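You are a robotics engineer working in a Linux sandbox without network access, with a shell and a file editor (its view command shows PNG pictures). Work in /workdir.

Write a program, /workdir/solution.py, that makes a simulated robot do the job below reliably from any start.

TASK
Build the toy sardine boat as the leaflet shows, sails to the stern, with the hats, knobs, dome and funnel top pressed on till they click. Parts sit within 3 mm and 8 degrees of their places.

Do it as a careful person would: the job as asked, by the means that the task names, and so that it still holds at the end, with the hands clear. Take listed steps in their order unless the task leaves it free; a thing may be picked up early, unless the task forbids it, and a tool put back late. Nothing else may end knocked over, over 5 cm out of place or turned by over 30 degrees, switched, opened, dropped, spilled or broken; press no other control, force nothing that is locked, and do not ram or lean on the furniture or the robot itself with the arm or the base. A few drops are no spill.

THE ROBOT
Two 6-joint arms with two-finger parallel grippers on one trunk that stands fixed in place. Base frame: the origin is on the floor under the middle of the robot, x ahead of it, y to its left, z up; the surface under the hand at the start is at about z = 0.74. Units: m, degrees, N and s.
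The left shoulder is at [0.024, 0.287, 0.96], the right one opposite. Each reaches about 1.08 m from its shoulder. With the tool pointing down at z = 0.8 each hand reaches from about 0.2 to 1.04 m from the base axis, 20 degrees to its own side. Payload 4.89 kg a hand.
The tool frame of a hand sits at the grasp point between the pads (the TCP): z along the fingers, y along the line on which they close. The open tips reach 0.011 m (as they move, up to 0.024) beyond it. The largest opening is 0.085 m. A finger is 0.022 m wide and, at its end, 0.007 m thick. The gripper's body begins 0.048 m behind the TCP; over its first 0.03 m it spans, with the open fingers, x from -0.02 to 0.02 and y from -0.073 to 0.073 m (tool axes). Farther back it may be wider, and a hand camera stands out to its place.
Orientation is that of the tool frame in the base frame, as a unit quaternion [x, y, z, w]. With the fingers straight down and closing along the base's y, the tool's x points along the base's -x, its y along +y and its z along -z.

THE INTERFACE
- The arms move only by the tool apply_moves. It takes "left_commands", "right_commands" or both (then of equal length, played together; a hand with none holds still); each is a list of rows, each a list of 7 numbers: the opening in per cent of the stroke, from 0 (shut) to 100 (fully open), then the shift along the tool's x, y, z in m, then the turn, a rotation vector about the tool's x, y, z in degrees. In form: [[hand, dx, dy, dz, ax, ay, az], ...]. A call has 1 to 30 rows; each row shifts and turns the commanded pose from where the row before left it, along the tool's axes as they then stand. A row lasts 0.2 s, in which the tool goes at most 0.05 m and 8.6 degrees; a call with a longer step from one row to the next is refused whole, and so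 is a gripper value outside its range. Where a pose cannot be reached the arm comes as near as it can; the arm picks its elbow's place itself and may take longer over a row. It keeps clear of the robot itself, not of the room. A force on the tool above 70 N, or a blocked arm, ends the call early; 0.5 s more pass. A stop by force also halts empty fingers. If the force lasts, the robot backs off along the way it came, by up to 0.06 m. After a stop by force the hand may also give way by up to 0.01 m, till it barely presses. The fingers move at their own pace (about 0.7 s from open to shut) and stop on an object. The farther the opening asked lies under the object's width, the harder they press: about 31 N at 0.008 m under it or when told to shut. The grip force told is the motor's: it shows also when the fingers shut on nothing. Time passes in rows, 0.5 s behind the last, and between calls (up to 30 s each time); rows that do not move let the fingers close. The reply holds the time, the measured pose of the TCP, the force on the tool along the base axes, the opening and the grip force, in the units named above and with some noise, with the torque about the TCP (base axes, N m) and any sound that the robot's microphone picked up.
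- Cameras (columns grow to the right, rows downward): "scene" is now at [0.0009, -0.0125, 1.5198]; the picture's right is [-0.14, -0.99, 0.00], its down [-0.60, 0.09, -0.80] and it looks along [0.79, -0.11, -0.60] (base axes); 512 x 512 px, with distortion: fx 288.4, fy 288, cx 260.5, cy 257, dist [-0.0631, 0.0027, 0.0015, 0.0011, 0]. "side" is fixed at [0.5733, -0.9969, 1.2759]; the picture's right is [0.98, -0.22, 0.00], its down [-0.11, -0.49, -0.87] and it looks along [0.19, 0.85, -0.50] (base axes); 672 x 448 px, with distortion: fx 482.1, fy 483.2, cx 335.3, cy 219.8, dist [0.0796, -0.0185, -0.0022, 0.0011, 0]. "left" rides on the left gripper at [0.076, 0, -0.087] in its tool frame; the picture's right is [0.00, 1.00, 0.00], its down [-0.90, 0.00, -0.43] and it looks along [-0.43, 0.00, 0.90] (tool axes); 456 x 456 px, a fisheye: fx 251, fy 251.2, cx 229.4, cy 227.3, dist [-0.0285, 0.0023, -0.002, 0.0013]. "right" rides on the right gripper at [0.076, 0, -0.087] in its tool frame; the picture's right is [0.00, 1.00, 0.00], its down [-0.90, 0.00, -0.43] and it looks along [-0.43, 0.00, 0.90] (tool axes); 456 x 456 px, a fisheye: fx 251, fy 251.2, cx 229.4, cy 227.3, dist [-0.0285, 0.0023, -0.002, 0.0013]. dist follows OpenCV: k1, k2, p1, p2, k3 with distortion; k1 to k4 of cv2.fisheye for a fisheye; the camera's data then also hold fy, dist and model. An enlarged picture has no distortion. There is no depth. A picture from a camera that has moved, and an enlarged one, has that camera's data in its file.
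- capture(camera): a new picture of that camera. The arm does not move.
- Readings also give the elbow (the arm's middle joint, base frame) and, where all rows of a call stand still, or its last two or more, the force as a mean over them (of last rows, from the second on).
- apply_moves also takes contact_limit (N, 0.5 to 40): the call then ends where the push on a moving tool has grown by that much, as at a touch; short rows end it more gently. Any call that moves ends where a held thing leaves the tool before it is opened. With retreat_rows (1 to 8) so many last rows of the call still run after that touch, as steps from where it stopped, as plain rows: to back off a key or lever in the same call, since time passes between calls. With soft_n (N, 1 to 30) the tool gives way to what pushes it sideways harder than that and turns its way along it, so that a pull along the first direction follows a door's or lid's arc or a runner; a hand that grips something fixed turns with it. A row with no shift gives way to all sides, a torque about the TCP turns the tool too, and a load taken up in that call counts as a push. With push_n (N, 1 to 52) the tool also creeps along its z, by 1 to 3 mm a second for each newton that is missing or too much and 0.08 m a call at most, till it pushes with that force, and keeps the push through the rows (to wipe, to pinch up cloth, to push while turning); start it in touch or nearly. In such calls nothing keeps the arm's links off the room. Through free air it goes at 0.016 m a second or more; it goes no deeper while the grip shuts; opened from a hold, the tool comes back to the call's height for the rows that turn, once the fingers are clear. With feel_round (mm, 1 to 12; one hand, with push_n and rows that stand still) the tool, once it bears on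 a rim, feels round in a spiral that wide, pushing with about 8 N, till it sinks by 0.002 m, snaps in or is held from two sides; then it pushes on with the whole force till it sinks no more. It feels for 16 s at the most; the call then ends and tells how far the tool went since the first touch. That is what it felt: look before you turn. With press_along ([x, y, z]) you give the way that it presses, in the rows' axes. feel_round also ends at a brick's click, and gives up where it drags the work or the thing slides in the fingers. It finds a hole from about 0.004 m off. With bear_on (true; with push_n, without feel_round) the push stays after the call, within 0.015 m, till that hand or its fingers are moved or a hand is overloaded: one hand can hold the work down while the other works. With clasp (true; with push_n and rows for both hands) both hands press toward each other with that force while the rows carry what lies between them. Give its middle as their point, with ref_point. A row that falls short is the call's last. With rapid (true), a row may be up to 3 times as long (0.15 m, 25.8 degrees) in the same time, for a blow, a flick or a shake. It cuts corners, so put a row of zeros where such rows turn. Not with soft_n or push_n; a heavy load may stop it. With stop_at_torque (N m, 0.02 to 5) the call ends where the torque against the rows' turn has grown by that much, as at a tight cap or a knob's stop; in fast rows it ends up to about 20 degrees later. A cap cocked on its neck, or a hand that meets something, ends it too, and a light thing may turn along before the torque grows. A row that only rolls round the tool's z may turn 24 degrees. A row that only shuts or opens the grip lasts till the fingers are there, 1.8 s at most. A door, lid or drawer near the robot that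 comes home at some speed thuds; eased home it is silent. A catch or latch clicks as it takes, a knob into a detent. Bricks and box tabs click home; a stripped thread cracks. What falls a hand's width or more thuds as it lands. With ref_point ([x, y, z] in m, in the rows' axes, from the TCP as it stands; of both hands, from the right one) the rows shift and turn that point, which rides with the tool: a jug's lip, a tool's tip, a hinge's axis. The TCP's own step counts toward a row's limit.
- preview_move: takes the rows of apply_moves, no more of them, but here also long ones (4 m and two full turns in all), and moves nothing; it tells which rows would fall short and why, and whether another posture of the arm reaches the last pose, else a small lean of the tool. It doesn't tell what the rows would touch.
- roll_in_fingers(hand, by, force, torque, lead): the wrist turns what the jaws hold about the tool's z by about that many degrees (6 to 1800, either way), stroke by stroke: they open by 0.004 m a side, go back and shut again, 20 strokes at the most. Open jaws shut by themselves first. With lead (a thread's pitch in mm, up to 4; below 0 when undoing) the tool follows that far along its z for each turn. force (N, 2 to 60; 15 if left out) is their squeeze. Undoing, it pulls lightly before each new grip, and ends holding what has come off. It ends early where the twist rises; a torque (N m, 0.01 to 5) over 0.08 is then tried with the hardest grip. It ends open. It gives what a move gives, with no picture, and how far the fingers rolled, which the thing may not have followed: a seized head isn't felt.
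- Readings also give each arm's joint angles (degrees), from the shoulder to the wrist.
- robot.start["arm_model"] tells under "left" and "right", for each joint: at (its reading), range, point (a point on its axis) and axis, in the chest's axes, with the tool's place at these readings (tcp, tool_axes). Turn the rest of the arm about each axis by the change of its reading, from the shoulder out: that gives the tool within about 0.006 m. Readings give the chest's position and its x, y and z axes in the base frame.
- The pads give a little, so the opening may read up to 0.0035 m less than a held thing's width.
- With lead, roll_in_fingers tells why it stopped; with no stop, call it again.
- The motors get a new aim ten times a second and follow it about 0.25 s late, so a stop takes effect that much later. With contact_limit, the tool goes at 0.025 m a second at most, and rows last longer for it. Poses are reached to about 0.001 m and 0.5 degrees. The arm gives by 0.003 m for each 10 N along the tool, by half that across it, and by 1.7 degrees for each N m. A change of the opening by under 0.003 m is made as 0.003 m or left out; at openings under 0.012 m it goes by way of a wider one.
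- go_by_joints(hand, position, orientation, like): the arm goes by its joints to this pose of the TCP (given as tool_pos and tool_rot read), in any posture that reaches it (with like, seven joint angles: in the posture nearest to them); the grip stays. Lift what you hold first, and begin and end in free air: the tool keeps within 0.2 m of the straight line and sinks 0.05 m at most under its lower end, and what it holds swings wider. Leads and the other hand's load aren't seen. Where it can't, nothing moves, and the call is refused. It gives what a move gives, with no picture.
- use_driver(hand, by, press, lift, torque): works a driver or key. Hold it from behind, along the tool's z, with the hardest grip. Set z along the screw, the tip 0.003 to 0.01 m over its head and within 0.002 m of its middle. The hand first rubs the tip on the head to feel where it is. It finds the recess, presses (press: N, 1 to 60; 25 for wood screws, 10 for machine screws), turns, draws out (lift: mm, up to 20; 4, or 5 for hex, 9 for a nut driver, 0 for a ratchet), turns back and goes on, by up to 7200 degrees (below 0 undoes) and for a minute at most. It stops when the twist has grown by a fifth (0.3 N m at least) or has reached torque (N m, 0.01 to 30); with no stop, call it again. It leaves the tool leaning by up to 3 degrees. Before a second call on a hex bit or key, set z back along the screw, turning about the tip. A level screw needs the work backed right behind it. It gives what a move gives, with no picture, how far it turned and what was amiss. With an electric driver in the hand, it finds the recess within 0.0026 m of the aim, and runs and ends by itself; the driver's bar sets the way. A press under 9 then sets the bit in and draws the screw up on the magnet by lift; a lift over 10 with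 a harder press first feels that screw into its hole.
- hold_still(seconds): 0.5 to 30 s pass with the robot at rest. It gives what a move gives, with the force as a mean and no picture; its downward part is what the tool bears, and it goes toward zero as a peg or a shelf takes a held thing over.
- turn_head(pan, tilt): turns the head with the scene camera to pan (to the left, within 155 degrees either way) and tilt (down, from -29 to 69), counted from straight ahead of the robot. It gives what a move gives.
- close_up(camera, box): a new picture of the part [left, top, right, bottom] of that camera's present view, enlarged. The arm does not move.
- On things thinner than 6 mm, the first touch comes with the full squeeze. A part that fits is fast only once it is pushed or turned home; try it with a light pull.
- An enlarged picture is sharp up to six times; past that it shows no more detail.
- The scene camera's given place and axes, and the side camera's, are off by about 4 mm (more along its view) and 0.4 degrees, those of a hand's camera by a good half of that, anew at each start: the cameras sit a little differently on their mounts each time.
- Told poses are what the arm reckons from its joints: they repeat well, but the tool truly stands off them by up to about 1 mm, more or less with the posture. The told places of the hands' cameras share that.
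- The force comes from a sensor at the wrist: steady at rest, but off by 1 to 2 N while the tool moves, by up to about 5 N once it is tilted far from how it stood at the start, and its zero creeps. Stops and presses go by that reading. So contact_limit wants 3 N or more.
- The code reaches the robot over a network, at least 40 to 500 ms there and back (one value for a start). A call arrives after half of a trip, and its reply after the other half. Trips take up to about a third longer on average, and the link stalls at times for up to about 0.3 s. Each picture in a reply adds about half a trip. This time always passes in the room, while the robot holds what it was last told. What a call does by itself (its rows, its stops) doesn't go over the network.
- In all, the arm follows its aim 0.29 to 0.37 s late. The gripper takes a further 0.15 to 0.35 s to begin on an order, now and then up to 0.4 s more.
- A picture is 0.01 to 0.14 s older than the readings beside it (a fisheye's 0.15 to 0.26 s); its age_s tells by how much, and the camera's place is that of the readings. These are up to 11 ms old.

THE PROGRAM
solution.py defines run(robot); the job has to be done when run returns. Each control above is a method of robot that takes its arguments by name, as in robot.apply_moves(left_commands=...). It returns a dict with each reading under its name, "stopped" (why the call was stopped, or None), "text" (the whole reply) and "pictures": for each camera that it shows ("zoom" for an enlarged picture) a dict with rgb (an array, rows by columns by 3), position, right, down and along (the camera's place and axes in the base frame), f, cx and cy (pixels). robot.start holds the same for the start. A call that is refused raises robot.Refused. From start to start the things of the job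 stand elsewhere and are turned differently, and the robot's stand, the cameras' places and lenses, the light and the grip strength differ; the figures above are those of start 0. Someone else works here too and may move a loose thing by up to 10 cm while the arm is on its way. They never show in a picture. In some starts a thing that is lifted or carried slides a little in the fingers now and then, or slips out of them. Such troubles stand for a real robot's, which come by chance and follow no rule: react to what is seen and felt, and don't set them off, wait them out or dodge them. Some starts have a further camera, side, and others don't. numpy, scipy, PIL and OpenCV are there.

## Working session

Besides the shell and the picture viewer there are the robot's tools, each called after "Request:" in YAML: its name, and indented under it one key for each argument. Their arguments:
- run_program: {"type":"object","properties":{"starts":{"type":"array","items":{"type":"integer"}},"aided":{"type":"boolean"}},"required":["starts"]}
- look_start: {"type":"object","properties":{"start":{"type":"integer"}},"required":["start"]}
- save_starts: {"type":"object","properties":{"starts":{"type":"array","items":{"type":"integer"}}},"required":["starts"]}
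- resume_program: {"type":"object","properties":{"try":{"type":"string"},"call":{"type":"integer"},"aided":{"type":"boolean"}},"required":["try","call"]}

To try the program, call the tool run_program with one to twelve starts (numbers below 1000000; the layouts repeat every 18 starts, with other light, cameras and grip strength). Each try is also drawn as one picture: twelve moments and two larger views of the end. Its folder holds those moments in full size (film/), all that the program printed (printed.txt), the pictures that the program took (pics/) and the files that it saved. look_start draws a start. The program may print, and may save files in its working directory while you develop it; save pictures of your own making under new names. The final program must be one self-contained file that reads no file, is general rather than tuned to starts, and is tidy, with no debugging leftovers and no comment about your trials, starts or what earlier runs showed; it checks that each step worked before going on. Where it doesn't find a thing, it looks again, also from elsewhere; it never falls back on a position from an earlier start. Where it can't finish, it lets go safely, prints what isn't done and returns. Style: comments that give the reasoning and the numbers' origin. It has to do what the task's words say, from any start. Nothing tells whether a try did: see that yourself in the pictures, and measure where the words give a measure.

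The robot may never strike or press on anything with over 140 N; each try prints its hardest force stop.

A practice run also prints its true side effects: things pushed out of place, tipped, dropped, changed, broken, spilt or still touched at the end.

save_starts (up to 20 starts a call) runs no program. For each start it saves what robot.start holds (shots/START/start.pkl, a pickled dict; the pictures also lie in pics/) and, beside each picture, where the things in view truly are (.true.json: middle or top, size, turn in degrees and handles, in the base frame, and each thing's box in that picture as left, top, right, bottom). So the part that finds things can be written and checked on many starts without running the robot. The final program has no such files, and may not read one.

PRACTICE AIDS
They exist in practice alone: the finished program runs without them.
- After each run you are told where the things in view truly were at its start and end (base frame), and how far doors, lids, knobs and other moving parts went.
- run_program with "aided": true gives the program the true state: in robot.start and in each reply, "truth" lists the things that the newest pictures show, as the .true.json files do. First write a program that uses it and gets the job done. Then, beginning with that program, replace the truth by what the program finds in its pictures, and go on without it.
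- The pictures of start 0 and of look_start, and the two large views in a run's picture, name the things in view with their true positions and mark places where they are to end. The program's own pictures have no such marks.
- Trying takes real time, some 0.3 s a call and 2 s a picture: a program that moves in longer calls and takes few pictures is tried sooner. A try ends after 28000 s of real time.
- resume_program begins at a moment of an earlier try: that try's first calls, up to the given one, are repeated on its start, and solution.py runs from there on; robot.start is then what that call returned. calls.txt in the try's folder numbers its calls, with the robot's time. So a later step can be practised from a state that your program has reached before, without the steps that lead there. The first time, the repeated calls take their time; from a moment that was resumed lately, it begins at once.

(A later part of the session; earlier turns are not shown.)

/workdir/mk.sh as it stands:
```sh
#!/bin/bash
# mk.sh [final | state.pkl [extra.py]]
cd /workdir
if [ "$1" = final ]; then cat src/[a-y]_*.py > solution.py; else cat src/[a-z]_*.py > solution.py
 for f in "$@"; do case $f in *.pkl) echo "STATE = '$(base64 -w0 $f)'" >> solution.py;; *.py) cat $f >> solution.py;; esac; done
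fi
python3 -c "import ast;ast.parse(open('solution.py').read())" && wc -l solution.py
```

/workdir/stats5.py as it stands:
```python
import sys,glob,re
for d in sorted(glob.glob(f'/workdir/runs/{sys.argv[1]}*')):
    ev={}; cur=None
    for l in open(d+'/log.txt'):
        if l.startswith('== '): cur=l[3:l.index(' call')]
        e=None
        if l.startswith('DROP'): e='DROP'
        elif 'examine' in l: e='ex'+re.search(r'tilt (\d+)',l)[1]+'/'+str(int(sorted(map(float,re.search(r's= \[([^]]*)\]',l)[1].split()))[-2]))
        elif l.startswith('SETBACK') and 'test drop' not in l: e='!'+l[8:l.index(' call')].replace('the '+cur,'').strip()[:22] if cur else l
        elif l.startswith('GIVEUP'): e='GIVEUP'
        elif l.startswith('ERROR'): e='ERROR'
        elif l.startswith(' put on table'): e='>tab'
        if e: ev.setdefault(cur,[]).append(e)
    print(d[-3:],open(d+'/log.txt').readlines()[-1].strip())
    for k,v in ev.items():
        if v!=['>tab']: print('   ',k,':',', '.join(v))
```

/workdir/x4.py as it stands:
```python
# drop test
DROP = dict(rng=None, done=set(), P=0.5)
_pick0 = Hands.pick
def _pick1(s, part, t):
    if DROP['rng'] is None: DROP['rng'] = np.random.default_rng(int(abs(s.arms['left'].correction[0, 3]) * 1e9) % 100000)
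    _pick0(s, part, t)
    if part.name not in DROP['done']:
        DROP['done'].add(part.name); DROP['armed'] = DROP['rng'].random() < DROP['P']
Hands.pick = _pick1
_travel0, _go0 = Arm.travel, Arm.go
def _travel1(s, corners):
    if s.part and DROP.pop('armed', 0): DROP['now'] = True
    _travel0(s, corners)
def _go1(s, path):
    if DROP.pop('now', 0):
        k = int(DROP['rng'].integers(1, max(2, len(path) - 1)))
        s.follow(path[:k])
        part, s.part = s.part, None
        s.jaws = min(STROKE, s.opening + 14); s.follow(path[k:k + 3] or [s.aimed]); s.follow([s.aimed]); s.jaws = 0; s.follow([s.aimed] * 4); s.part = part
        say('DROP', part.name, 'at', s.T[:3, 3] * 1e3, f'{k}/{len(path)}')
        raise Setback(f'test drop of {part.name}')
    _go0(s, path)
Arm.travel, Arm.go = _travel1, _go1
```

```bash
cd /workdir; sed -i "s/< DROP\['P'\]/< DROP['P'] or bool(part.holder)/" x4.py; grep -n "armed'\] =" x4.py; ./mk.sh x4.py x5.py
```

```text
8:        DROP['done'].add(part.name); DROP['armed'] = DROP['rng'].random() < DROP['P'] or bool(part.holder)
2395 solution.py
```

Request:
run_program:
  starts: [224,225,226,227,228,229]
  aided: true

```text
start 224: the program ran to its end; ended at 3152 s after 1026 calls; force stops 0; side effects: none; picture: runs/028_start224/film.png
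truly, at the start (base frame, m): boat hull middle [0.902, 0.122, 0.805], turned -94.0 degrees; boat cabin middle [0.719, 0.438, 0.752], turned 173.0 degrees; boat wheelhouse middle [0.721, 0.152, 0.751], turned -113.0 degrees; wheelhouse roof middle [0.704, 0.275, 0.744], turned 45.0 degrees; boat funnel middle [0.735, 0.565, 0.753], turned 170.0 degrees; red boat lamp middle [0.788, 0.375, 0.749], turned 111.0 degrees; green boat lamp middle [0.659, 0.135, 0.749], turned -127.0 degrees; boat lifebuoy middle [0.701, 0.03, 0.744], turned 31.0 degrees; sardine block middle [0.734, -0.271, 0.749], turned 13.0 degrees; sardine block middle [0.711, -0.075, 0.749], turned 152.0 degrees; toy skipper middle [0.797, -0.006, 0.764], turned -29.0 degrees; toy deckhand middle [0.72, -0.368, 0.764], turned -37.0 degrees; main sail middle [0.938, -0.174, 0.844], turned 170.0 degrees; mizzen sail middle [0.855, 0.447, 0.82], turned 159.0 degrees; funnel top middle [0.913, 0.527, 0.746], turned 176.0 degrees; radar dome middle [0.679, 0.373, 0.751], turned -72.0 degrees
truly, at the end (base frame, m): boat hull middle [0.882, 0.132, 0.805], turned -102.0 degrees; boat cabin middle [0.895, 0.19, 0.794], turned 78.0 degrees; boat wheelhouse middle [0.895, 0.19, 0.817], turned -102.0 degrees; wheelhouse roof middle [0.895, 0.19, 0.832], turned 78.0 degrees; boat funnel middle [0.899, 0.21, 0.849], turned 124.0 degrees; red boat lamp middle [0.899, 0.03, 0.791], turned -41.0 degrees; green boat lamp middle [0.825, 0.046, 0.791], turned -143.0 degrees; boat lifebuoy middle [0.851, -0.014, 0.786], turned -71.0 degrees; sardine block middle [0.88, 0.121, 0.791], turned -102.0 degrees; sardine block middle [0.872, 0.085, 0.791], turned 78.0 degrees; toy skipper middle [0.878, 0.27, 0.806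], turned -112.0 degrees; toy deckhand middle [0.942, 0.256, 0.806], turned 78.0 degrees; main sail middle [0.873, 0.084, 0.874], turned -102.0 degrees; mizzen sail middle [0.69, 0.197, 0.744], turned -120.0 degrees; funnel top middle [0.899, 0.209, 0.868], turned 144.0 degrees; radar dome middle [0.891, 0.172, 0.847], turned -146.0 degrees
GIVEUP white hat
GIVEUP mizzen sail
The boat is built.

start 225: the program ran to its end; ended at 3290 s after 1003 calls; force stops 0; side effects: sb skipper on the floor; picture: runs/028_start225/film.png
truly, at the start (base frame, m): boat hull middle [0.914, 0.073, 0.805], turned -73.0 degrees; boat cabin middle [0.709, 0.373, 0.752], turned 94.0 degrees; boat wheelhouse middle [0.738, 0.118, 0.751], turned -158.0 degrees; wheelhouse roof middle [0.807, 0.391, 0.744], turned -79.0 degrees; boat funnel middle [0.693, 0.508, 0.753], turned -91.0 degrees; red boat lamp middle [0.678, 0.185, 0.749], turned -66.0 degrees; green boat lamp middle [0.712, -0.241, 0.749], turned -77.0 degrees; boat lifebuoy middle [0.71, -0.152, 0.744], turned -38.0 degrees; sardine block middle [0.755, -0.321, 0.749], turned 58.0 degrees; sardine block middle [0.851, -0.19, 0.749], turned 43.0 degrees; toy skipper middle [0.746, -0.05, 0.764], turned 164.0 degrees; toy deckhand middle [0.671, -0.352, 0.764], turned 22.0 degrees; main sail middle [1.042, -0.204, 0.844], turned -142.0 degrees; mizzen sail middle [0.957, 0.366, 0.82], turned -154.0 degrees; funnel top middle [0.636, 0.311, 0.746], turned -124.0 degrees; radar dome middle [0.718, 0.008, 0.751], turned 136.0 degrees
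truly, at the end (base frame, m): boat hull middle [0.917, 0.074, 0.805], turned -73.0 degrees; boat cabin middle [0.899, 0.132, 0.794], turned 107.0 degrees; boat wheelhouse middle [0.899, 0.132, 0.817], turned 107.0 degrees; wheelhouse roof middle [0.899, 0.132, 0.832], turned -73.0 degrees; boat funnel middle [0.894, 0.15, 0.849], turned -116.0 degrees; red boat lamp middle [0.982, -0.007, 0.791], turned -148.0 degrees; green boat lamp middle [0.91, -0.028, 0.791], turned -75.0 degrees; boat lifebuoy middle [0.962, -0.07, 0.786], turned -45.0 degrees; sardine block middle [0.921, 0.063, 0.791], turned 107.0 degrees; sardine block middle [0.931, 0.028, 0.791], turned 107.0 degrees; toy skipper middle [0.261, 0.545, 0.011], turned 61.0 degrees; toy deckhand middle [0.909, 0.212, 0.806], turned 128.0 degrees; main sail middle [1.041, -0.085, 0.744], turned 160.0 degrees; mizzen sail middle [0.858, 0.267, 0.85], turned -74.0 degrees; funnel top middle [0.894, 0.15, 0.868], turned -62.0 degrees; radar dome middle [0.905, 0.113, 0.847], turned 119.0 degrees
GIVEUP skipper
GIVEUP main sail
The boat is built.

start 226: the program ran to its end; ended at 4123 s after 1148 calls; force stops 0; side effects: sb funnel on the floor; sb skipper on the floor; sb deckhand on the floor; sb main on the floor; sb mizzen on the floor; picture: runs/028_start226/film.png
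truly, at the start (base frame, m): boat hull middle [0.942, -0.003, 0.805], turned -90.0 degrees; boat cabin middle [1.007, 0.363, 0.752], turned 5.0 degrees; boat wheelhouse middle [0.752, -0.025, 0.751], turned -85.0 degrees; wheelhouse roof middle [0.772, 0.377, 0.744], turned -136.0 degrees; boat funnel middle [0.717, 0.275, 0.753], turned -126.0 degrees; red boat lamp middle [0.768, 0.264, 0.749], turned 141.0 degrees; green boat lamp middle [0.76, -0.158, 0.749], turned -61.0 degrees; boat lifebuoy middle [0.702, -0.273, 0.744], turned -134.0 degrees; sardine block middle [0.696, -0.146, 0.749], turned -63.0 degrees; sardine block middle [0.821, -0.127, 0.749], turned 125.0 degrees; toy skipper middle [0.771, -0.285, 0.764], turned 66.0 degrees; toy deckhand middle [0.996, -0.24, 0.764], turned 129.0 degrees; main sail middle [0.953, -0.351, 0.844], turned -160.0 degrees; mizzen sail middle [0.768, 0.196, 0.82], turned -175.0 degrees; funnel top middle [0.645, 0.018, 0.746], turned -143.0 degrees; radar dome middle [0.846, -0.057, 0.751], turned -50.0 degrees
truly, at the end (base frame, m): boat hull middle [0.941, -0.003, 0.805], turned -91.0 degrees; boat cabin middle [0.941, 0.058, 0.794], turned 89.0 degrees; boat wheelhouse middle [0.941, 0.057, 0.817], turned -90.0 degrees; wheelhouse roof middle [0.941, 0.057, 0.832], turned -91.0 degrees; boat funnel middle [0.972, -0.456, 0.011], turned 7.0 degrees; red boat lamp middle [0.978, -0.099, 0.791], turned 156.0 degrees; green boat lamp middle [0.856, -0.074, 0.748], turned 145.0 degrees; boat lifebuoy middle [0.94, -0.152, 0.786], turned 102.0 degrees; sardine block middle [0.942, -0.013, 0.791], turned -91.0 degrees; sardine block middle [0.94, -0.052, 0.791], turned -91.0 degrees; toy skipper middle [0.867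, 0.023, 0.011], turned 83.0 degrees; toy deckhand middle [0.346, 0.131, 0.011], turned -109.0 degrees; main sail middle [0.595, -0.124, 0.004], turned -147.0 degrees; mizzen sail middle [0.24, 0.081, 0.04], turned 78.0 degrees; funnel top middle [0.645, 0.018, 0.746], turned -143.0 degrees; radar dome middle [0.846, -0.056, 0.751], turned -49.0 degrees
GIVEUP funnel
GIVEUP green lamp
GIVEUP skipper
GIVEUP deckhand
GIVEUP mizzen sail
GIVEUP main sail
The boat is built.

start 227: the program ran to its end; ended at 3497 s after 1133 calls; force stops 0; side effects: none; picture: runs/028_start227/film.png
truly, at the start (base frame, m): boat hull middle [0.918, 0.137, 0.805], turned 78.0 degrees; boat cabin middle [0.752, 0.269, 0.752], turned -102.0 degrees; boat wheelhouse middle [0.98, 0.476, 0.751], turned 120.0 degrees; wheelhouse roof middle [0.716, 0.527, 0.744], turned 25.0 degrees; boat funnel middle [0.652, 0.283, 0.753], turned 13.0 degrees; red boat lamp middle [0.697, -0.034, 0.749], turned -96.0 degrees; green boat lamp middle [0.73, -0.126, 0.749], turned -3.0 degrees; boat lifebuoy middle [0.646, 0.346, 0.744], turned 170.0 degrees; sardine block middle [0.635, 0.188, 0.749], turned -162.0 degrees; sardine block middle [0.896, -0.112, 0.749], turned -177.0 degrees; toy skipper middle [0.79, -0.386, 0.764], turned -76.0 degrees; toy deckhand middle [0.985, -0.135, 0.764], turned 162.0 degrees; main sail middle [0.829, -0.243, 0.844], turned 175.0 degrees; mizzen sail middle [0.871, 0.45, 0.82], turned 166.0 degrees; funnel top middle [0.742, 0.131, 0.746], turned 129.0 degrees; radar dome middle [0.695, 0.424, 0.751], turned 34.0 degrees
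truly, at the end (base frame, m): boat hull middle [0.965, 0.127, 0.805], turned 64.0 degrees; boat cabin middle [0.939, 0.073, 0.794], turned -116.0 degrees; boat wheelhouse middle [0.94, 0.073, 0.817], turned 65.0 degrees; wheelhouse roof middle [0.94, 0.072, 0.832], turned 64.0 degrees; boat funnel middle [0.932, 0.055, 0.849], turned 93.0 degrees; red boat lamp middle [0.972, 0.23, 0.791], turned -87.0 degrees; green boat lamp middle [1.041, 0.197, 0.791], turned -103.0 degrees; boat lifebuoy middle [1.03, 0.262, 0.786], turned -171.0 degrees; sardine block middle [0.975, 0.134, 0.802], turned -115.0 degrees; sardine block middle [0.678, 0.219, 0.749], turned -180.0 degrees; toy skipper middle [1.1, 0.007, 0.751], turned 0.0 degrees; toy deckhand middle [0.878, 0.02, 0.806], turned -109.0 degrees; main sail middle [0.985, 0.172, 0.874], turned 64.0 degrees; mizzen sail middle [0.878, -0.056, 0.85], turned 64.0 degrees; funnel top middle [0.931, 0.056, 0.868], turned -125.0 degrees; radar dome middle [0.953, 0.14, 0.792], turned -27.0 degrees
GIVEUP radar dome
GIVEUP aft sardine block
GIVEUP fore sardine block
GIVEUP skipper
GIVEUP gold knob
The boat is built.

start 228: the program ran to its end; ended at 3042 s after 978 calls; force stops 0; side effects: sb skipper on the floor; picture: runs/028_start228/film.png
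truly, at the start (base frame, m): boat hull middle [0.979, -0.015, 0.805], turned -93.0 degrees; boat cabin middle [0.731, 0.373, 0.752], turned -84.0 degrees; boat wheelhouse middle [0.856, 0.453, 0.751], turned 141.0 degrees; wheelhouse roof middle [1.009, 0.4, 0.744], turned -58.0 degrees; boat funnel middle [0.698, 0.205, 0.753], turned 45.0 degrees; red boat lamp middle [0.853, -0.245, 0.749], turned -179.0 degrees; green boat lamp middle [0.855, 0.043, 0.749], turned -134.0 degrees; boat lifebuoy middle [0.735, -0.232, 0.744], turned -123.0 degrees; sardine block middle [0.834, -0.058, 0.749], turned -69.0 degrees; sardine block middle [0.734, -0.321, 0.749], turned -6.0 degrees; toy skipper middle [0.798, -0.116, 0.764], turned 88.0 degrees; toy deckhand middle [0.896, -0.286, 0.764], turned 37.0 degrees; main sail middle [0.95, -0.358, 0.844], turned -172.0 degrees; mizzen sail middle [0.959, 0.274, 0.82], turned -178.0 degrees; funnel top middle [0.86, 0.161, 0.746], turned -150.0 degrees; radar dome middle [0.782, 0.295, 0.751], turned 79.0 degrees
truly, at the end (base frame, m): boat hull middle [0.98, -0.016, 0.805], turned -93.0 degrees; boat cabin middle [0.984, 0.045, 0.794], turned -93.0 degrees; boat wheelhouse middle [0.983, 0.045, 0.817], turned 87.0 degrees; wheelhouse roof middle [0.983, 0.045, 0.832], turned -93.0 degrees; boat funnel middle [0.985, 0.063, 0.849], turned 27.0 degrees; red boat lamp middle [1.012, -0.114, 0.791], turned 177.0 degrees; green boat lamp middle [0.936, -0.11, 0.791], turned -148.0 degrees; boat lifebuoy middle [0.971, -0.165, 0.786], turned -81.0 degrees; sardine block middle [0.977, -0.065, 0.791], turned 87.0 degrees; sardine block middle [0.979, -0.027, 0.791], turned 87.0 degrees; toy skipper middle [0.343, -0.201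, 0.024], turned -80.0 degrees; toy deckhand middle [1.02, 0.116, 0.806], turned -108.0 degrees; main sail middle [0.979, -0.065, 0.874], turned -93.0 degrees; mizzen sail middle [0.991, 0.186, 0.85], turned -93.0 degrees; funnel top middle [0.98, 0.188, 0.752], turned 48.0 degrees; radar dome middle [0.982, 0.025, 0.847], turned 103.0 degrees
GIVEUP funnel top
GIVEUP skipper
The boat is built.

start 229: the program ran to its end; ended at 2207 s after 712 calls; force stops 0; side effects: none; picture: runs/028_start229/film.png
truly, at the start (base frame, m): boat hull middle [0.875, 0.076, 0.805], turned -88.0 degrees; boat cabin middle [0.725, 0.441, 0.752], turned -178.0 degrees; boat wheelhouse middle [0.899, 0.478, 0.751], turned -88.0 degrees; wheelhouse roof middle [0.798, 0.6, 0.744], turned -53.0 degrees; boat funnel middle [0.777, 0.118, 0.753], turned 97.0 degrees; red boat lamp middle [0.719, 0.118, 0.749], turned 158.0 degrees; green boat lamp middle [0.712, 0.043, 0.749], turned -1.0 degrees; boat lifebuoy middle [0.653, 0.225, 0.744], turned 128.0 degrees; sardine block middle [0.721, -0.113, 0.749], turned 92.0 degrees; sardine block middle [0.759, -0.183, 0.749], turned -74.0 degrees; toy skipper middle [0.758, 0.188, 0.764], turned -77.0 degrees; toy deckhand middle [0.959, -0.373, 0.764], turned 122.0 degrees; main sail middle [0.936, -0.298, 0.844], turned 153.0 degrees; mizzen sail middle [0.864, 0.396, 0.82], turned -174.0 degrees; funnel top middle [0.953, 0.354, 0.746], turned -17.0 degrees; radar dome middle [0.838, 0.314, 0.751], turned -117.0 degrees
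truly, at the end (base frame, m): boat hull middle [0.875, 0.076, 0.805], turned -88.0 degrees; boat cabin middle [0.872, 0.136, 0.794], turned 92.0 degrees; boat wheelhouse middle [0.873, 0.137, 0.817], turned -88.0 degrees; wheelhouse roof middle [0.872, 0.137, 0.832], turned -88.0 degrees; boat funnel middle [0.797, 0.148, 0.751], turned 138.0 degrees; red boat lamp middle [0.916, -0.018, 0.791], turned 152.0 degrees; green boat lamp middle [0.84, -0.021, 0.791], turned 11.0 degrees; boat lifebuoy middle [0.804, 0.056, 0.744], turned 149.0 degrees; sardine block middle [0.877, 0.028, 0.791], turned -88.0 degrees; sardine block middle [0.875, 0.065, 0.791], turned 92.0 degrees; toy skipper middle [0.837, 0.208, 0.806], turned 81.0 degrees; toy deckhand middle [0.903, 0.211, 0.806], turned 111.0 degrees; main sail middle [0.877, 0.027, 0.874], turned -88.0 degrees; mizzen sail middle [0.953, 0.339, 0.751], turned -66.0 degrees; funnel top middle [0.956, 0.358, 0.746], turned -7.0 degrees; radar dome middle [0.838, 0.314, 0.751], turned -117.0 degrees
GIVEUP funnel
GIVEUP lifebuoy
GIVEUP mizzen sail
GIVEUP gold knob
The boat is built.
```

```bash
cd /workdir; python3 stats5.py 028 | cut -c1-260; grep -h "^   load" runs/028*/log.txt | awk '{print $2}' | sort -n | awk '{a[NR]=$1} END{print NR,a[1],a[2],a[int(NR*.05)],a[int(NR/2)],a[int(NR*.95)],a[NR-1],a[NR]}'
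```

```text
224 end 1026 4353
    wheelhouse : DROP, ex59/33, !is not where it was se, !is not to be seen, ex6/96, >tab
    fore sardine block : DROP, ex177/93, >tab, ex91/93, >tab
    lifebuoy : !has slipped, ex0/75
    red lamp : DROP, ex85/81, >tab, ex0/100
    deckhand : DROP, ex91/81, >tab, ex0/88
    white hat : DROP, ex178/82, >tab, !has slipped, ex179/73, >tab, ex178/71, >tab, ex178/74, >tab, ex177/83, >tab, GIVEUP
    red hat : DROP, ex0/96
    mizzen sail : DROP, ex91/86, >tab, ex90/95, !is not seen in the fin, !is not seen in the fin, ex5/85, !is not where it was se, ex121/23, !is not where it was se, ex91/89, >tab, GIVEUP
    main sail : DROP, ex67/92, !is not where it was se, ex73/22, !is not where it was se, ex2/87
225 end 1003 4251
    cabin : DROP, ex0/93
    wheelhouse : DROP, ex16/86, >tab
    radar dome : DROP, ex0/98
    funnel top : DROP, ex153/81, >tab, ex179/87, >tab, ex86/83, >tab, ex0/95
    fore sardine block : >tab, DROP, ex0/95, >tab
    lifebuoy : DROP, ex0/70
    green lamp : DROP, ex0/100
    red lamp : DROP, ex84/74, >tab, ex0/100
    skipper : DROP, ex91/26, !is not where it was se, ex163/19, !is not where it was se, ex138/13, !is not where it was se, !is not to be seen, !is not to be seen, GIVEUP
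    deckhand : DROP, ex90/83, >tab
    mizzen sail : DROP, ex95/85, >tab, ex91/88
    main sail : DROP, ex105/21, !is not where it was se, ex73/43, !is not where it was se, ex93/40, !is not where it was se, ex151/15, !is not where it was se, !is not to be seen, GIVEUP
226 end 1148 5699
    cabin : >tab, DROP, ex0/89, !has slipped, ex31/20, !is not where it was se, ex0/87
    funnel : DROP, ex90/95, >tab, !is not where it was se, ex87/16, !is not where it was se, ex0/22, !is not where it was se, ex89/32, !is not where it was se, GIVEUP
    aft sardine block : DROP, ex0/95
    fore sardine block : DROP, ex0/89
    green lamp : DROP, ex89/86, !no grip takes  on from, ex88/89, !no grip takes  on from, GIVEUP
    skipper : DROP, ex71/81, >tab, ex0/9, !is not where it was se, ex90/19, !is not where it was se, ex135/9, !is not where it was se, ex118/7, !is not where it was se, GIVEUP
    deckhand : >tab, DROP, ex89/84, >tab, !is not where it was se, ex154/12, !is not where it was se, ex120/4, !is not where it was se, ex0/8, !is not where it was se, GIVEUP
    mizzen sail : DROP, ex112/73, >tab, ex89/14, !is not where it was se, ex102/21, !is not where it was se, ex93/30, !is not where it was se, ex93/19, !is not where it was se, GIVEUP
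    main sail : DROP, ex89/90, >tab, ex111/23, !is not where it was se, ex76/37, !is not where it was se, ex82/34, !is not where it was se, !is not to be seen, GIVEUP
227 end 1133 4698
    cabin : DROP, ex0/96
    wheelhouse : DROP, ex0/96
    funnel : DROP, ex90/95, >tab
    radar dome : DROP, ex91/63, !no grip takes  on from, ex51/8, !is not where it was se, ex97/12, !is not where it was se, ex60/13, !is not where it was se, ex64/0, !is not where it was se, GIVEUP
    aft sardine block : !is not home, ex0/96, >tab, !the hull is not where , >tab, ex0/93, !the left arm did not g, >tab, !the left arm did not g, ex0/94, !the left arm did not g, >tab, !the left arm did not g, ex0/94, !the left arm did not g, GIVEUP, >tab, !t
    fore sardine block : !is not to be seen, ex26/99, !no grip takes  on from, ex27/92, !no grip takes  on from, GIVEUP
    green lamp : DROP, ex135/87, >tab, ex0/97
    skipper : DROP, ex89/79, !no grip takes  on from, ex89/77, !no grip takes  on from, GIVEUP
    deckhand : DROP, ex0/93
    mizzen sail : DROP, ex91/88, >tab, ex91/90
    main sail : DROP, ex91/79
    blue knob : DROP, ex88/87, >tab, ex0/98
    gold knob : DROP, ex126/0, !is not where it was se, !is not where it was se, ex53/4, !is not where it was se, ex88/0, !is not where it was se, ex71/0, !is not where it was se, GIVEUP
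228 end 978 4301
    cabin : DROP, ex0/94
    roof : DROP, ex0/7, !is not where it was se, ex0/96
    radar dome : DROP, ex91/100, >tab, ex90/95, >tab, ex0/89
    funnel top : DROP, ex91/0, !is not where it was se, ex86/71, !no grip takes  on from, ex86/69, !no grip takes  on from, GIVEUP
    aft sardine block : DROP, ex0/94
    fore sardine block : DROP, ex179/96, >tab, ex89/100, >tab
    red lamp : DROP, ex3/100
    skipper : !is not where it was se, ex165/6, !is not where it was se, ex162/15, !is not where it was se, !is not to be seen, !is not to be seen, !is not to be seen, GIVEUP
    deckhand : >tab, DROP, ex91/84, >tab
    red hat : >tab, DROP, ex0/90, >tab
    mizzen sail : DROP, ex120/85, >tab, ex140/14, !is not where it was se, ex91/94
    main sail : DROP, ex24/86
229 end 712 3193
    roof : DROP, ex0/95
    funnel : DROP, ex89/93, !no grip takes  on from, ex90/92, !no grip takes  on from, GIVEUP
    fore sardine block : DROP, ex180/99, >tab, ex90/98, >tab
    lifebuoy : DROP, ex0/67, !no grip takes  on from, ex0/67, !no grip takes  on from, GIVEUP
    green lamp : DROP, ex0/94
    skipper : DROP, ex90/73, >tab
    deckhand : >tab, DROP, ex90/82, >tab, ex90/78, >tab, ex0/84
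    mizzen sail : DROP, ex91/82, !no grip takes  on from, ex91/84, !no grip takes  on from, GIVEUP
    main sail : DROP, ex105/91, >tab, ex91/90
    gold knob : DROP, ex88/98, !no grip takes  on from, ex87/90, !no grip takes  on from, GIVEUP
190 -0.40 -0.40 -0.10 0.80 1.60 2.00 2.00
```

```bash
cd /workdir && ls && wc -l src/*.py && cat mk.sh && ls -d runs/* 2>/dev/null | tail -20
```

```text
ba.py
dev.py
dims.py
e1.py
e2.py
e3.py
e4.py
e5.py
e6.py
e7.py
e8.py
e9.py
feas.py
feas2.py
fitdev.py
gba.py
hb.py
hb2.py
hfit.py
hullG.json
hullfit.py
hullviews.pkl
kin0.py
lib0.py
lib1.py
lib2.py
mk.sh
mkres.py
mont.py
o1.txt
o2.txt
ov.py
padfit.py
pics
prof.py
prof_load.py
rect.py
runs
shots
solution.py
src
src_old17
src_old19
src_old23
src_old24
start0
stats1.py
stats2.py
stats3.py
stats4.py
stats5.py
summ.py
summ.txt
survey_lib.py
t1.py
t10.py
t11.py
t12.py
t13.py
t14.py
t15.py
t16.py
t17.py
t2.py
t3.py
t4.py
t5.py
t6.py
t7.py
t8.py
t9.py
v
x1.py
x2.py
x3.py
x4.py
x5.py
xs.py
   296 src/a_geom.py
   182 src/b_kit.py
   167 src/c_reach.py
   226 src/d_fit.py
   165 src/e_find.py
   258 src/f_plan.py
   153 src/g_arm.py
   232 src/h_bench.py
   340 src/i_hands.py
   173 src/j_job.py
   147 src/z_debug.py
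  2339 total
#!/bin/bash
# mk.sh [final | state.pkl [extra.py]]
cd /workdir
if [ "$1" = final ]; then cat src/[a-y]_*.py > solution.py; else cat src/[a-z]_*.py > solution.py
 for f in "$@"; do case $f in *.pkl) echo "STATE = '$(base64 -w0 $f)'" >> solution.py;; *.py) cat $f >> solution.py;; esac; done
fi
python3 -c "import ast;ast.parse(open('solution.py').read())" && wc -l solution.py
runs/023_start213
runs/023_start214
runs/023_start215
runs/023_start216
runs/023_start217
runs/024_start218
runs/024_start219
runs/024_start220
runs/024_start221
runs/024_start222
runs/024_start223
runs/025_start222
runs/026_start219
runs/027_start223
runs/028_start224
runs/028_start225
runs/028_start226
runs/028_start227
runs/028_start228
runs/028_start229
```

```bash
cd /workdir && cat src/j_job.py
```

```text
# ---------------------------------------------------------------------------
# Building the boat
# ---------------------------------------------------------------------------

AWKWARD = 6.5  # above this cost, a transfer is worth splitting into two easy ones
PATIENCE = 10  # goes at one part before giving up; standing it up or gripping it anew takes one too


def standing(part, place):
    """A stand-in for the part as it will be at a place."""
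    stand_in = copy.copy(part)
    stand_in.T = place.host.T @ place.seat
    return stand_in


def attempt(step, *arguments):
    """Do a step and tell whether it went through. Whatever stops it, the robot has to go on or let go."""
    try:
        step(*arguments)
    except Exception as trouble:
        print(f'Setback: {trouble}.')
        return False
    return True


class Job(Hands):
    def free_spots(self, part, things):
        """Up to five bare spots on the table for a part, the handiest first."""
        goal = part.seat() if part.place.host is self.hull else self.hull.T
        spots = np.stack(np.meshgrid(np.arange(0.5, 0.85, 0.02), np.arange(-0.7, 0.7, 0.02)), axis=-1).reshape(-1, 2)
        spots = spots[depth_in(self.top, spots) > 0.035]
        feet = np.vstack([apply(thing.T, thing.shape.edges[::4, :3])[:, :2] for thing in things])
        free = np.array([norm(feet - spot).min() for spot in spots]) - norm(part.shape.corners()[:, :2]).max()
        # Room for the fingers counts most; then nearness to both shoulders and to the part's place.
        cost = -np.minimum(free, 0.05) * 10 + spots[:, 0] + 0.5 * np.abs(spots[:, 1] - goal[1, 3] / 2)
        chosen = []
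        for spot in spots[free > 0.02][np.argsort(cost[free > 0.02])]:
            if len(chosen) < 5 and all(norm(spot - other) > 0.08 for other in chosen):
                chosen.append(spot)
        return chosen

    def stopovers(self, part, things):
        """Places where a part could stand and wait to be gripped anew."""
        if part.holder:
            return [Place(sail.holder, level(0, 0, PLATE, yaw), 20 * MM) for sail in self.sails for yaw in (0, 180)
                    if (sail is part or sail.placed) and sail.holder.T is not None]
        return [Place(BARE_TABLE, level(x, y, TABLE, yaw), 0)
                for x, y in self.free_spots(part, things) for yaw in range(0, part.period or 1, 30)]

    def relay(self, part, place, now, then, limit=np.inf):
        """The transfer to a stopover, among the things `now`, from which the part can go on among those `then`."""
        stops, now, then, best = self.stopovers(part, now), Relief(now), Relief(then), None
        for stop in stops if within_reach(part, now) else ():
            first, transfer = direct(part, part.T, stop, now)
            onward = direct(part, stop.host.T @ stop.seat, place, then)[0] if first < limit else np.inf
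            if onward < limit:
                best, limit = transfer, max(first, onward) - 0.5
                if limit < 3:
                    break
        return best

    def carry(self, part, transfer):
        self.pick(part, transfer)
        self.put(self.arms[transfer.side], transfer.place)

    def fetch(self, part, place, stand_ins):
        """Bring a part to where it can go on from among the stand-ins; first turn a sail away if that is in the way."""
        sails = [sail for sail in self.sails if sail is not part and sail.T is not None and sail in self.loose()]
        for sail, stop in [(None, None)] + [(sail, stop) for sail in sails for stop in self.stopovers(sail, [])]:
            aside = sail and not sail.astray and direct(sail, sail.T, stop, Relief(self.things(sail)))[1]
            now = [standing(sail, stop) if thing is sail else thing for thing in self.things(part)]
            transfer = (aside or not sail) and self.relay(part, place, now, [stand_ins.get(t, t) for t in now])
            if transfer:
                if sail:
                    self.carry(sail, aside)
                return self.carry(part, transfer)

    def fetch_early(self):
        """Go through the build in thought, and fetch now what the growing boat would put out of reach."""
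        aboard = {}
        for part in self.parts:
            place = part.place._replace(host=aboard.get(part.place.host, part.place.host))
            then = [aboard.get(thing, thing) for thing in self.things(part)]
            if not (part.placed or part.astray or part.T is None or direct(part, part.T, place, Relief(then))[1]
                    or self.relay(part, place, then, then)):
                self.fetch(part, place, aboard)
            aboard[part] = standing(part, place)

    def found_home(self, part):
        """Examine a part that went astray; tell whether it is on its seat after all, or could be pressed onto it."""
        arm = self.examine(part)
        off = part.T[:3, 3] - part.seat()[:3, 3]
        turned = (yaw_of(part.T) - yaw_of(part.seat()) + 8) % part.period > 16 if part.period else False
        arm.clicked = False
        return (norm(off[:2]) < 9 * MM and abs(off[2]) < min(part.place.depth, 8 * MM) and tilt_of(part.T) < 8
                and not turned and self.make_sure(arm, part, raised(part.T, -off[2]), max(0.0, off[2])))

    def advance(self, part):
        """Take a part to its place, or a step toward that: onto its feet, or to a stopover."""
        if part.T is None:
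            part.astray = True
            raise Setback(f'the {part.name} is not to be seen')
        if part.astray and self.found_home(part):
            return
        things = self.things(part)
        relief, transfer = Relief(things), None
        if not part.askew():
            cost, transfer = direct(part, part.T, part.place, relief)
            if cost > AWKWARD:
                transfer = self.relay(part, part.place, things, things, cost - 1) or transfer
        if transfer is None:
            # The lean of the hand may let a fallen sail into its socket only the wrong way round, for a start.
            backward = [part.place._replace(seat=part.place.seat @ level(0, 0, 0, 180))] * int(part.askew())
            sockets = [part.place, *self.stopovers(part, things), *backward] if part.holder else []
            _, transfer = first_free(part, rightings(part, self.free_spots(part, things), sockets, relief), relief)
        if transfer is None:
            raise Setback(f'no grip takes the {part.name} on from where it is')
        self.carry(part, transfer)

    def set_down(self, arm):
        """Put what is in a hand where it can be taken anew: upright if it can be, else as it hangs in the fingers."""
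        part, things = arm.part, self.things(arm.part)
        spots, ways = self.free_spots(part, things), sorted(set_downs(part, arm.hold, arm.grip.width))
        askew = (place for _, pitch, _, tilt in ways for place in table_places(part, arm.hold, pitch, tilt, spots))
        for place in itertools.chain(self.stopovers(part, things), askew):
            if self.approach(arm, place) is not None:
                return self.put(arm, place)
        raise Setback(f'there is no place to set the {part.name} down')

    def empty_hands(self):
        reading = self.robot.hold_still(seconds=1)  # jaws that have lost a part need this long to shut
        for arm in self.arms.values():
            arm.read(reading)
            arm.resync()
            part = arm.part
            if part and arm.opening < 2:
                part.T = arm.part = None
            elif part:
                arm.grip = arm.grip._replace(width=arm.opening, tilt=0)
                if not attempt(self.set_down, arm) and arm.part:
                    self.let_go(arm)
                part.astray = True

    def take_stock(self):
        self.empty_hands()
        if self.head_correction is None:
            self.calibrate()
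        self.survey()
        self.fetch_early()

    def build(self):
        """Fit the parts in the leaflet's order. After any setback, trust nothing and take stock again."""
        goes, in_order = collections.Counter(), False
        while self.loose() and goes[self.loose()[0]] < PATIENCE:
            goes[self.loose()[0]] += 1
            in_order = (in_order or attempt(self.take_stock)) and attempt(self.advance, self.loose()[0])

    def stand_clear(self):
        self.empty_hands()
        self.park(*self.arms.values())


def run(robot):
    job = Job(robot)
    job.build()
    if not any(attempt(job.stand_clear) for _ in range(3)):
        print('Not done: the hands could not be taken clear of the table.')
    if job.loose():
        print('Not done, these parts are not on the boat:', ', '.join(part.name for part in job.loose()))
    else:
        print('The boat is built.')
```

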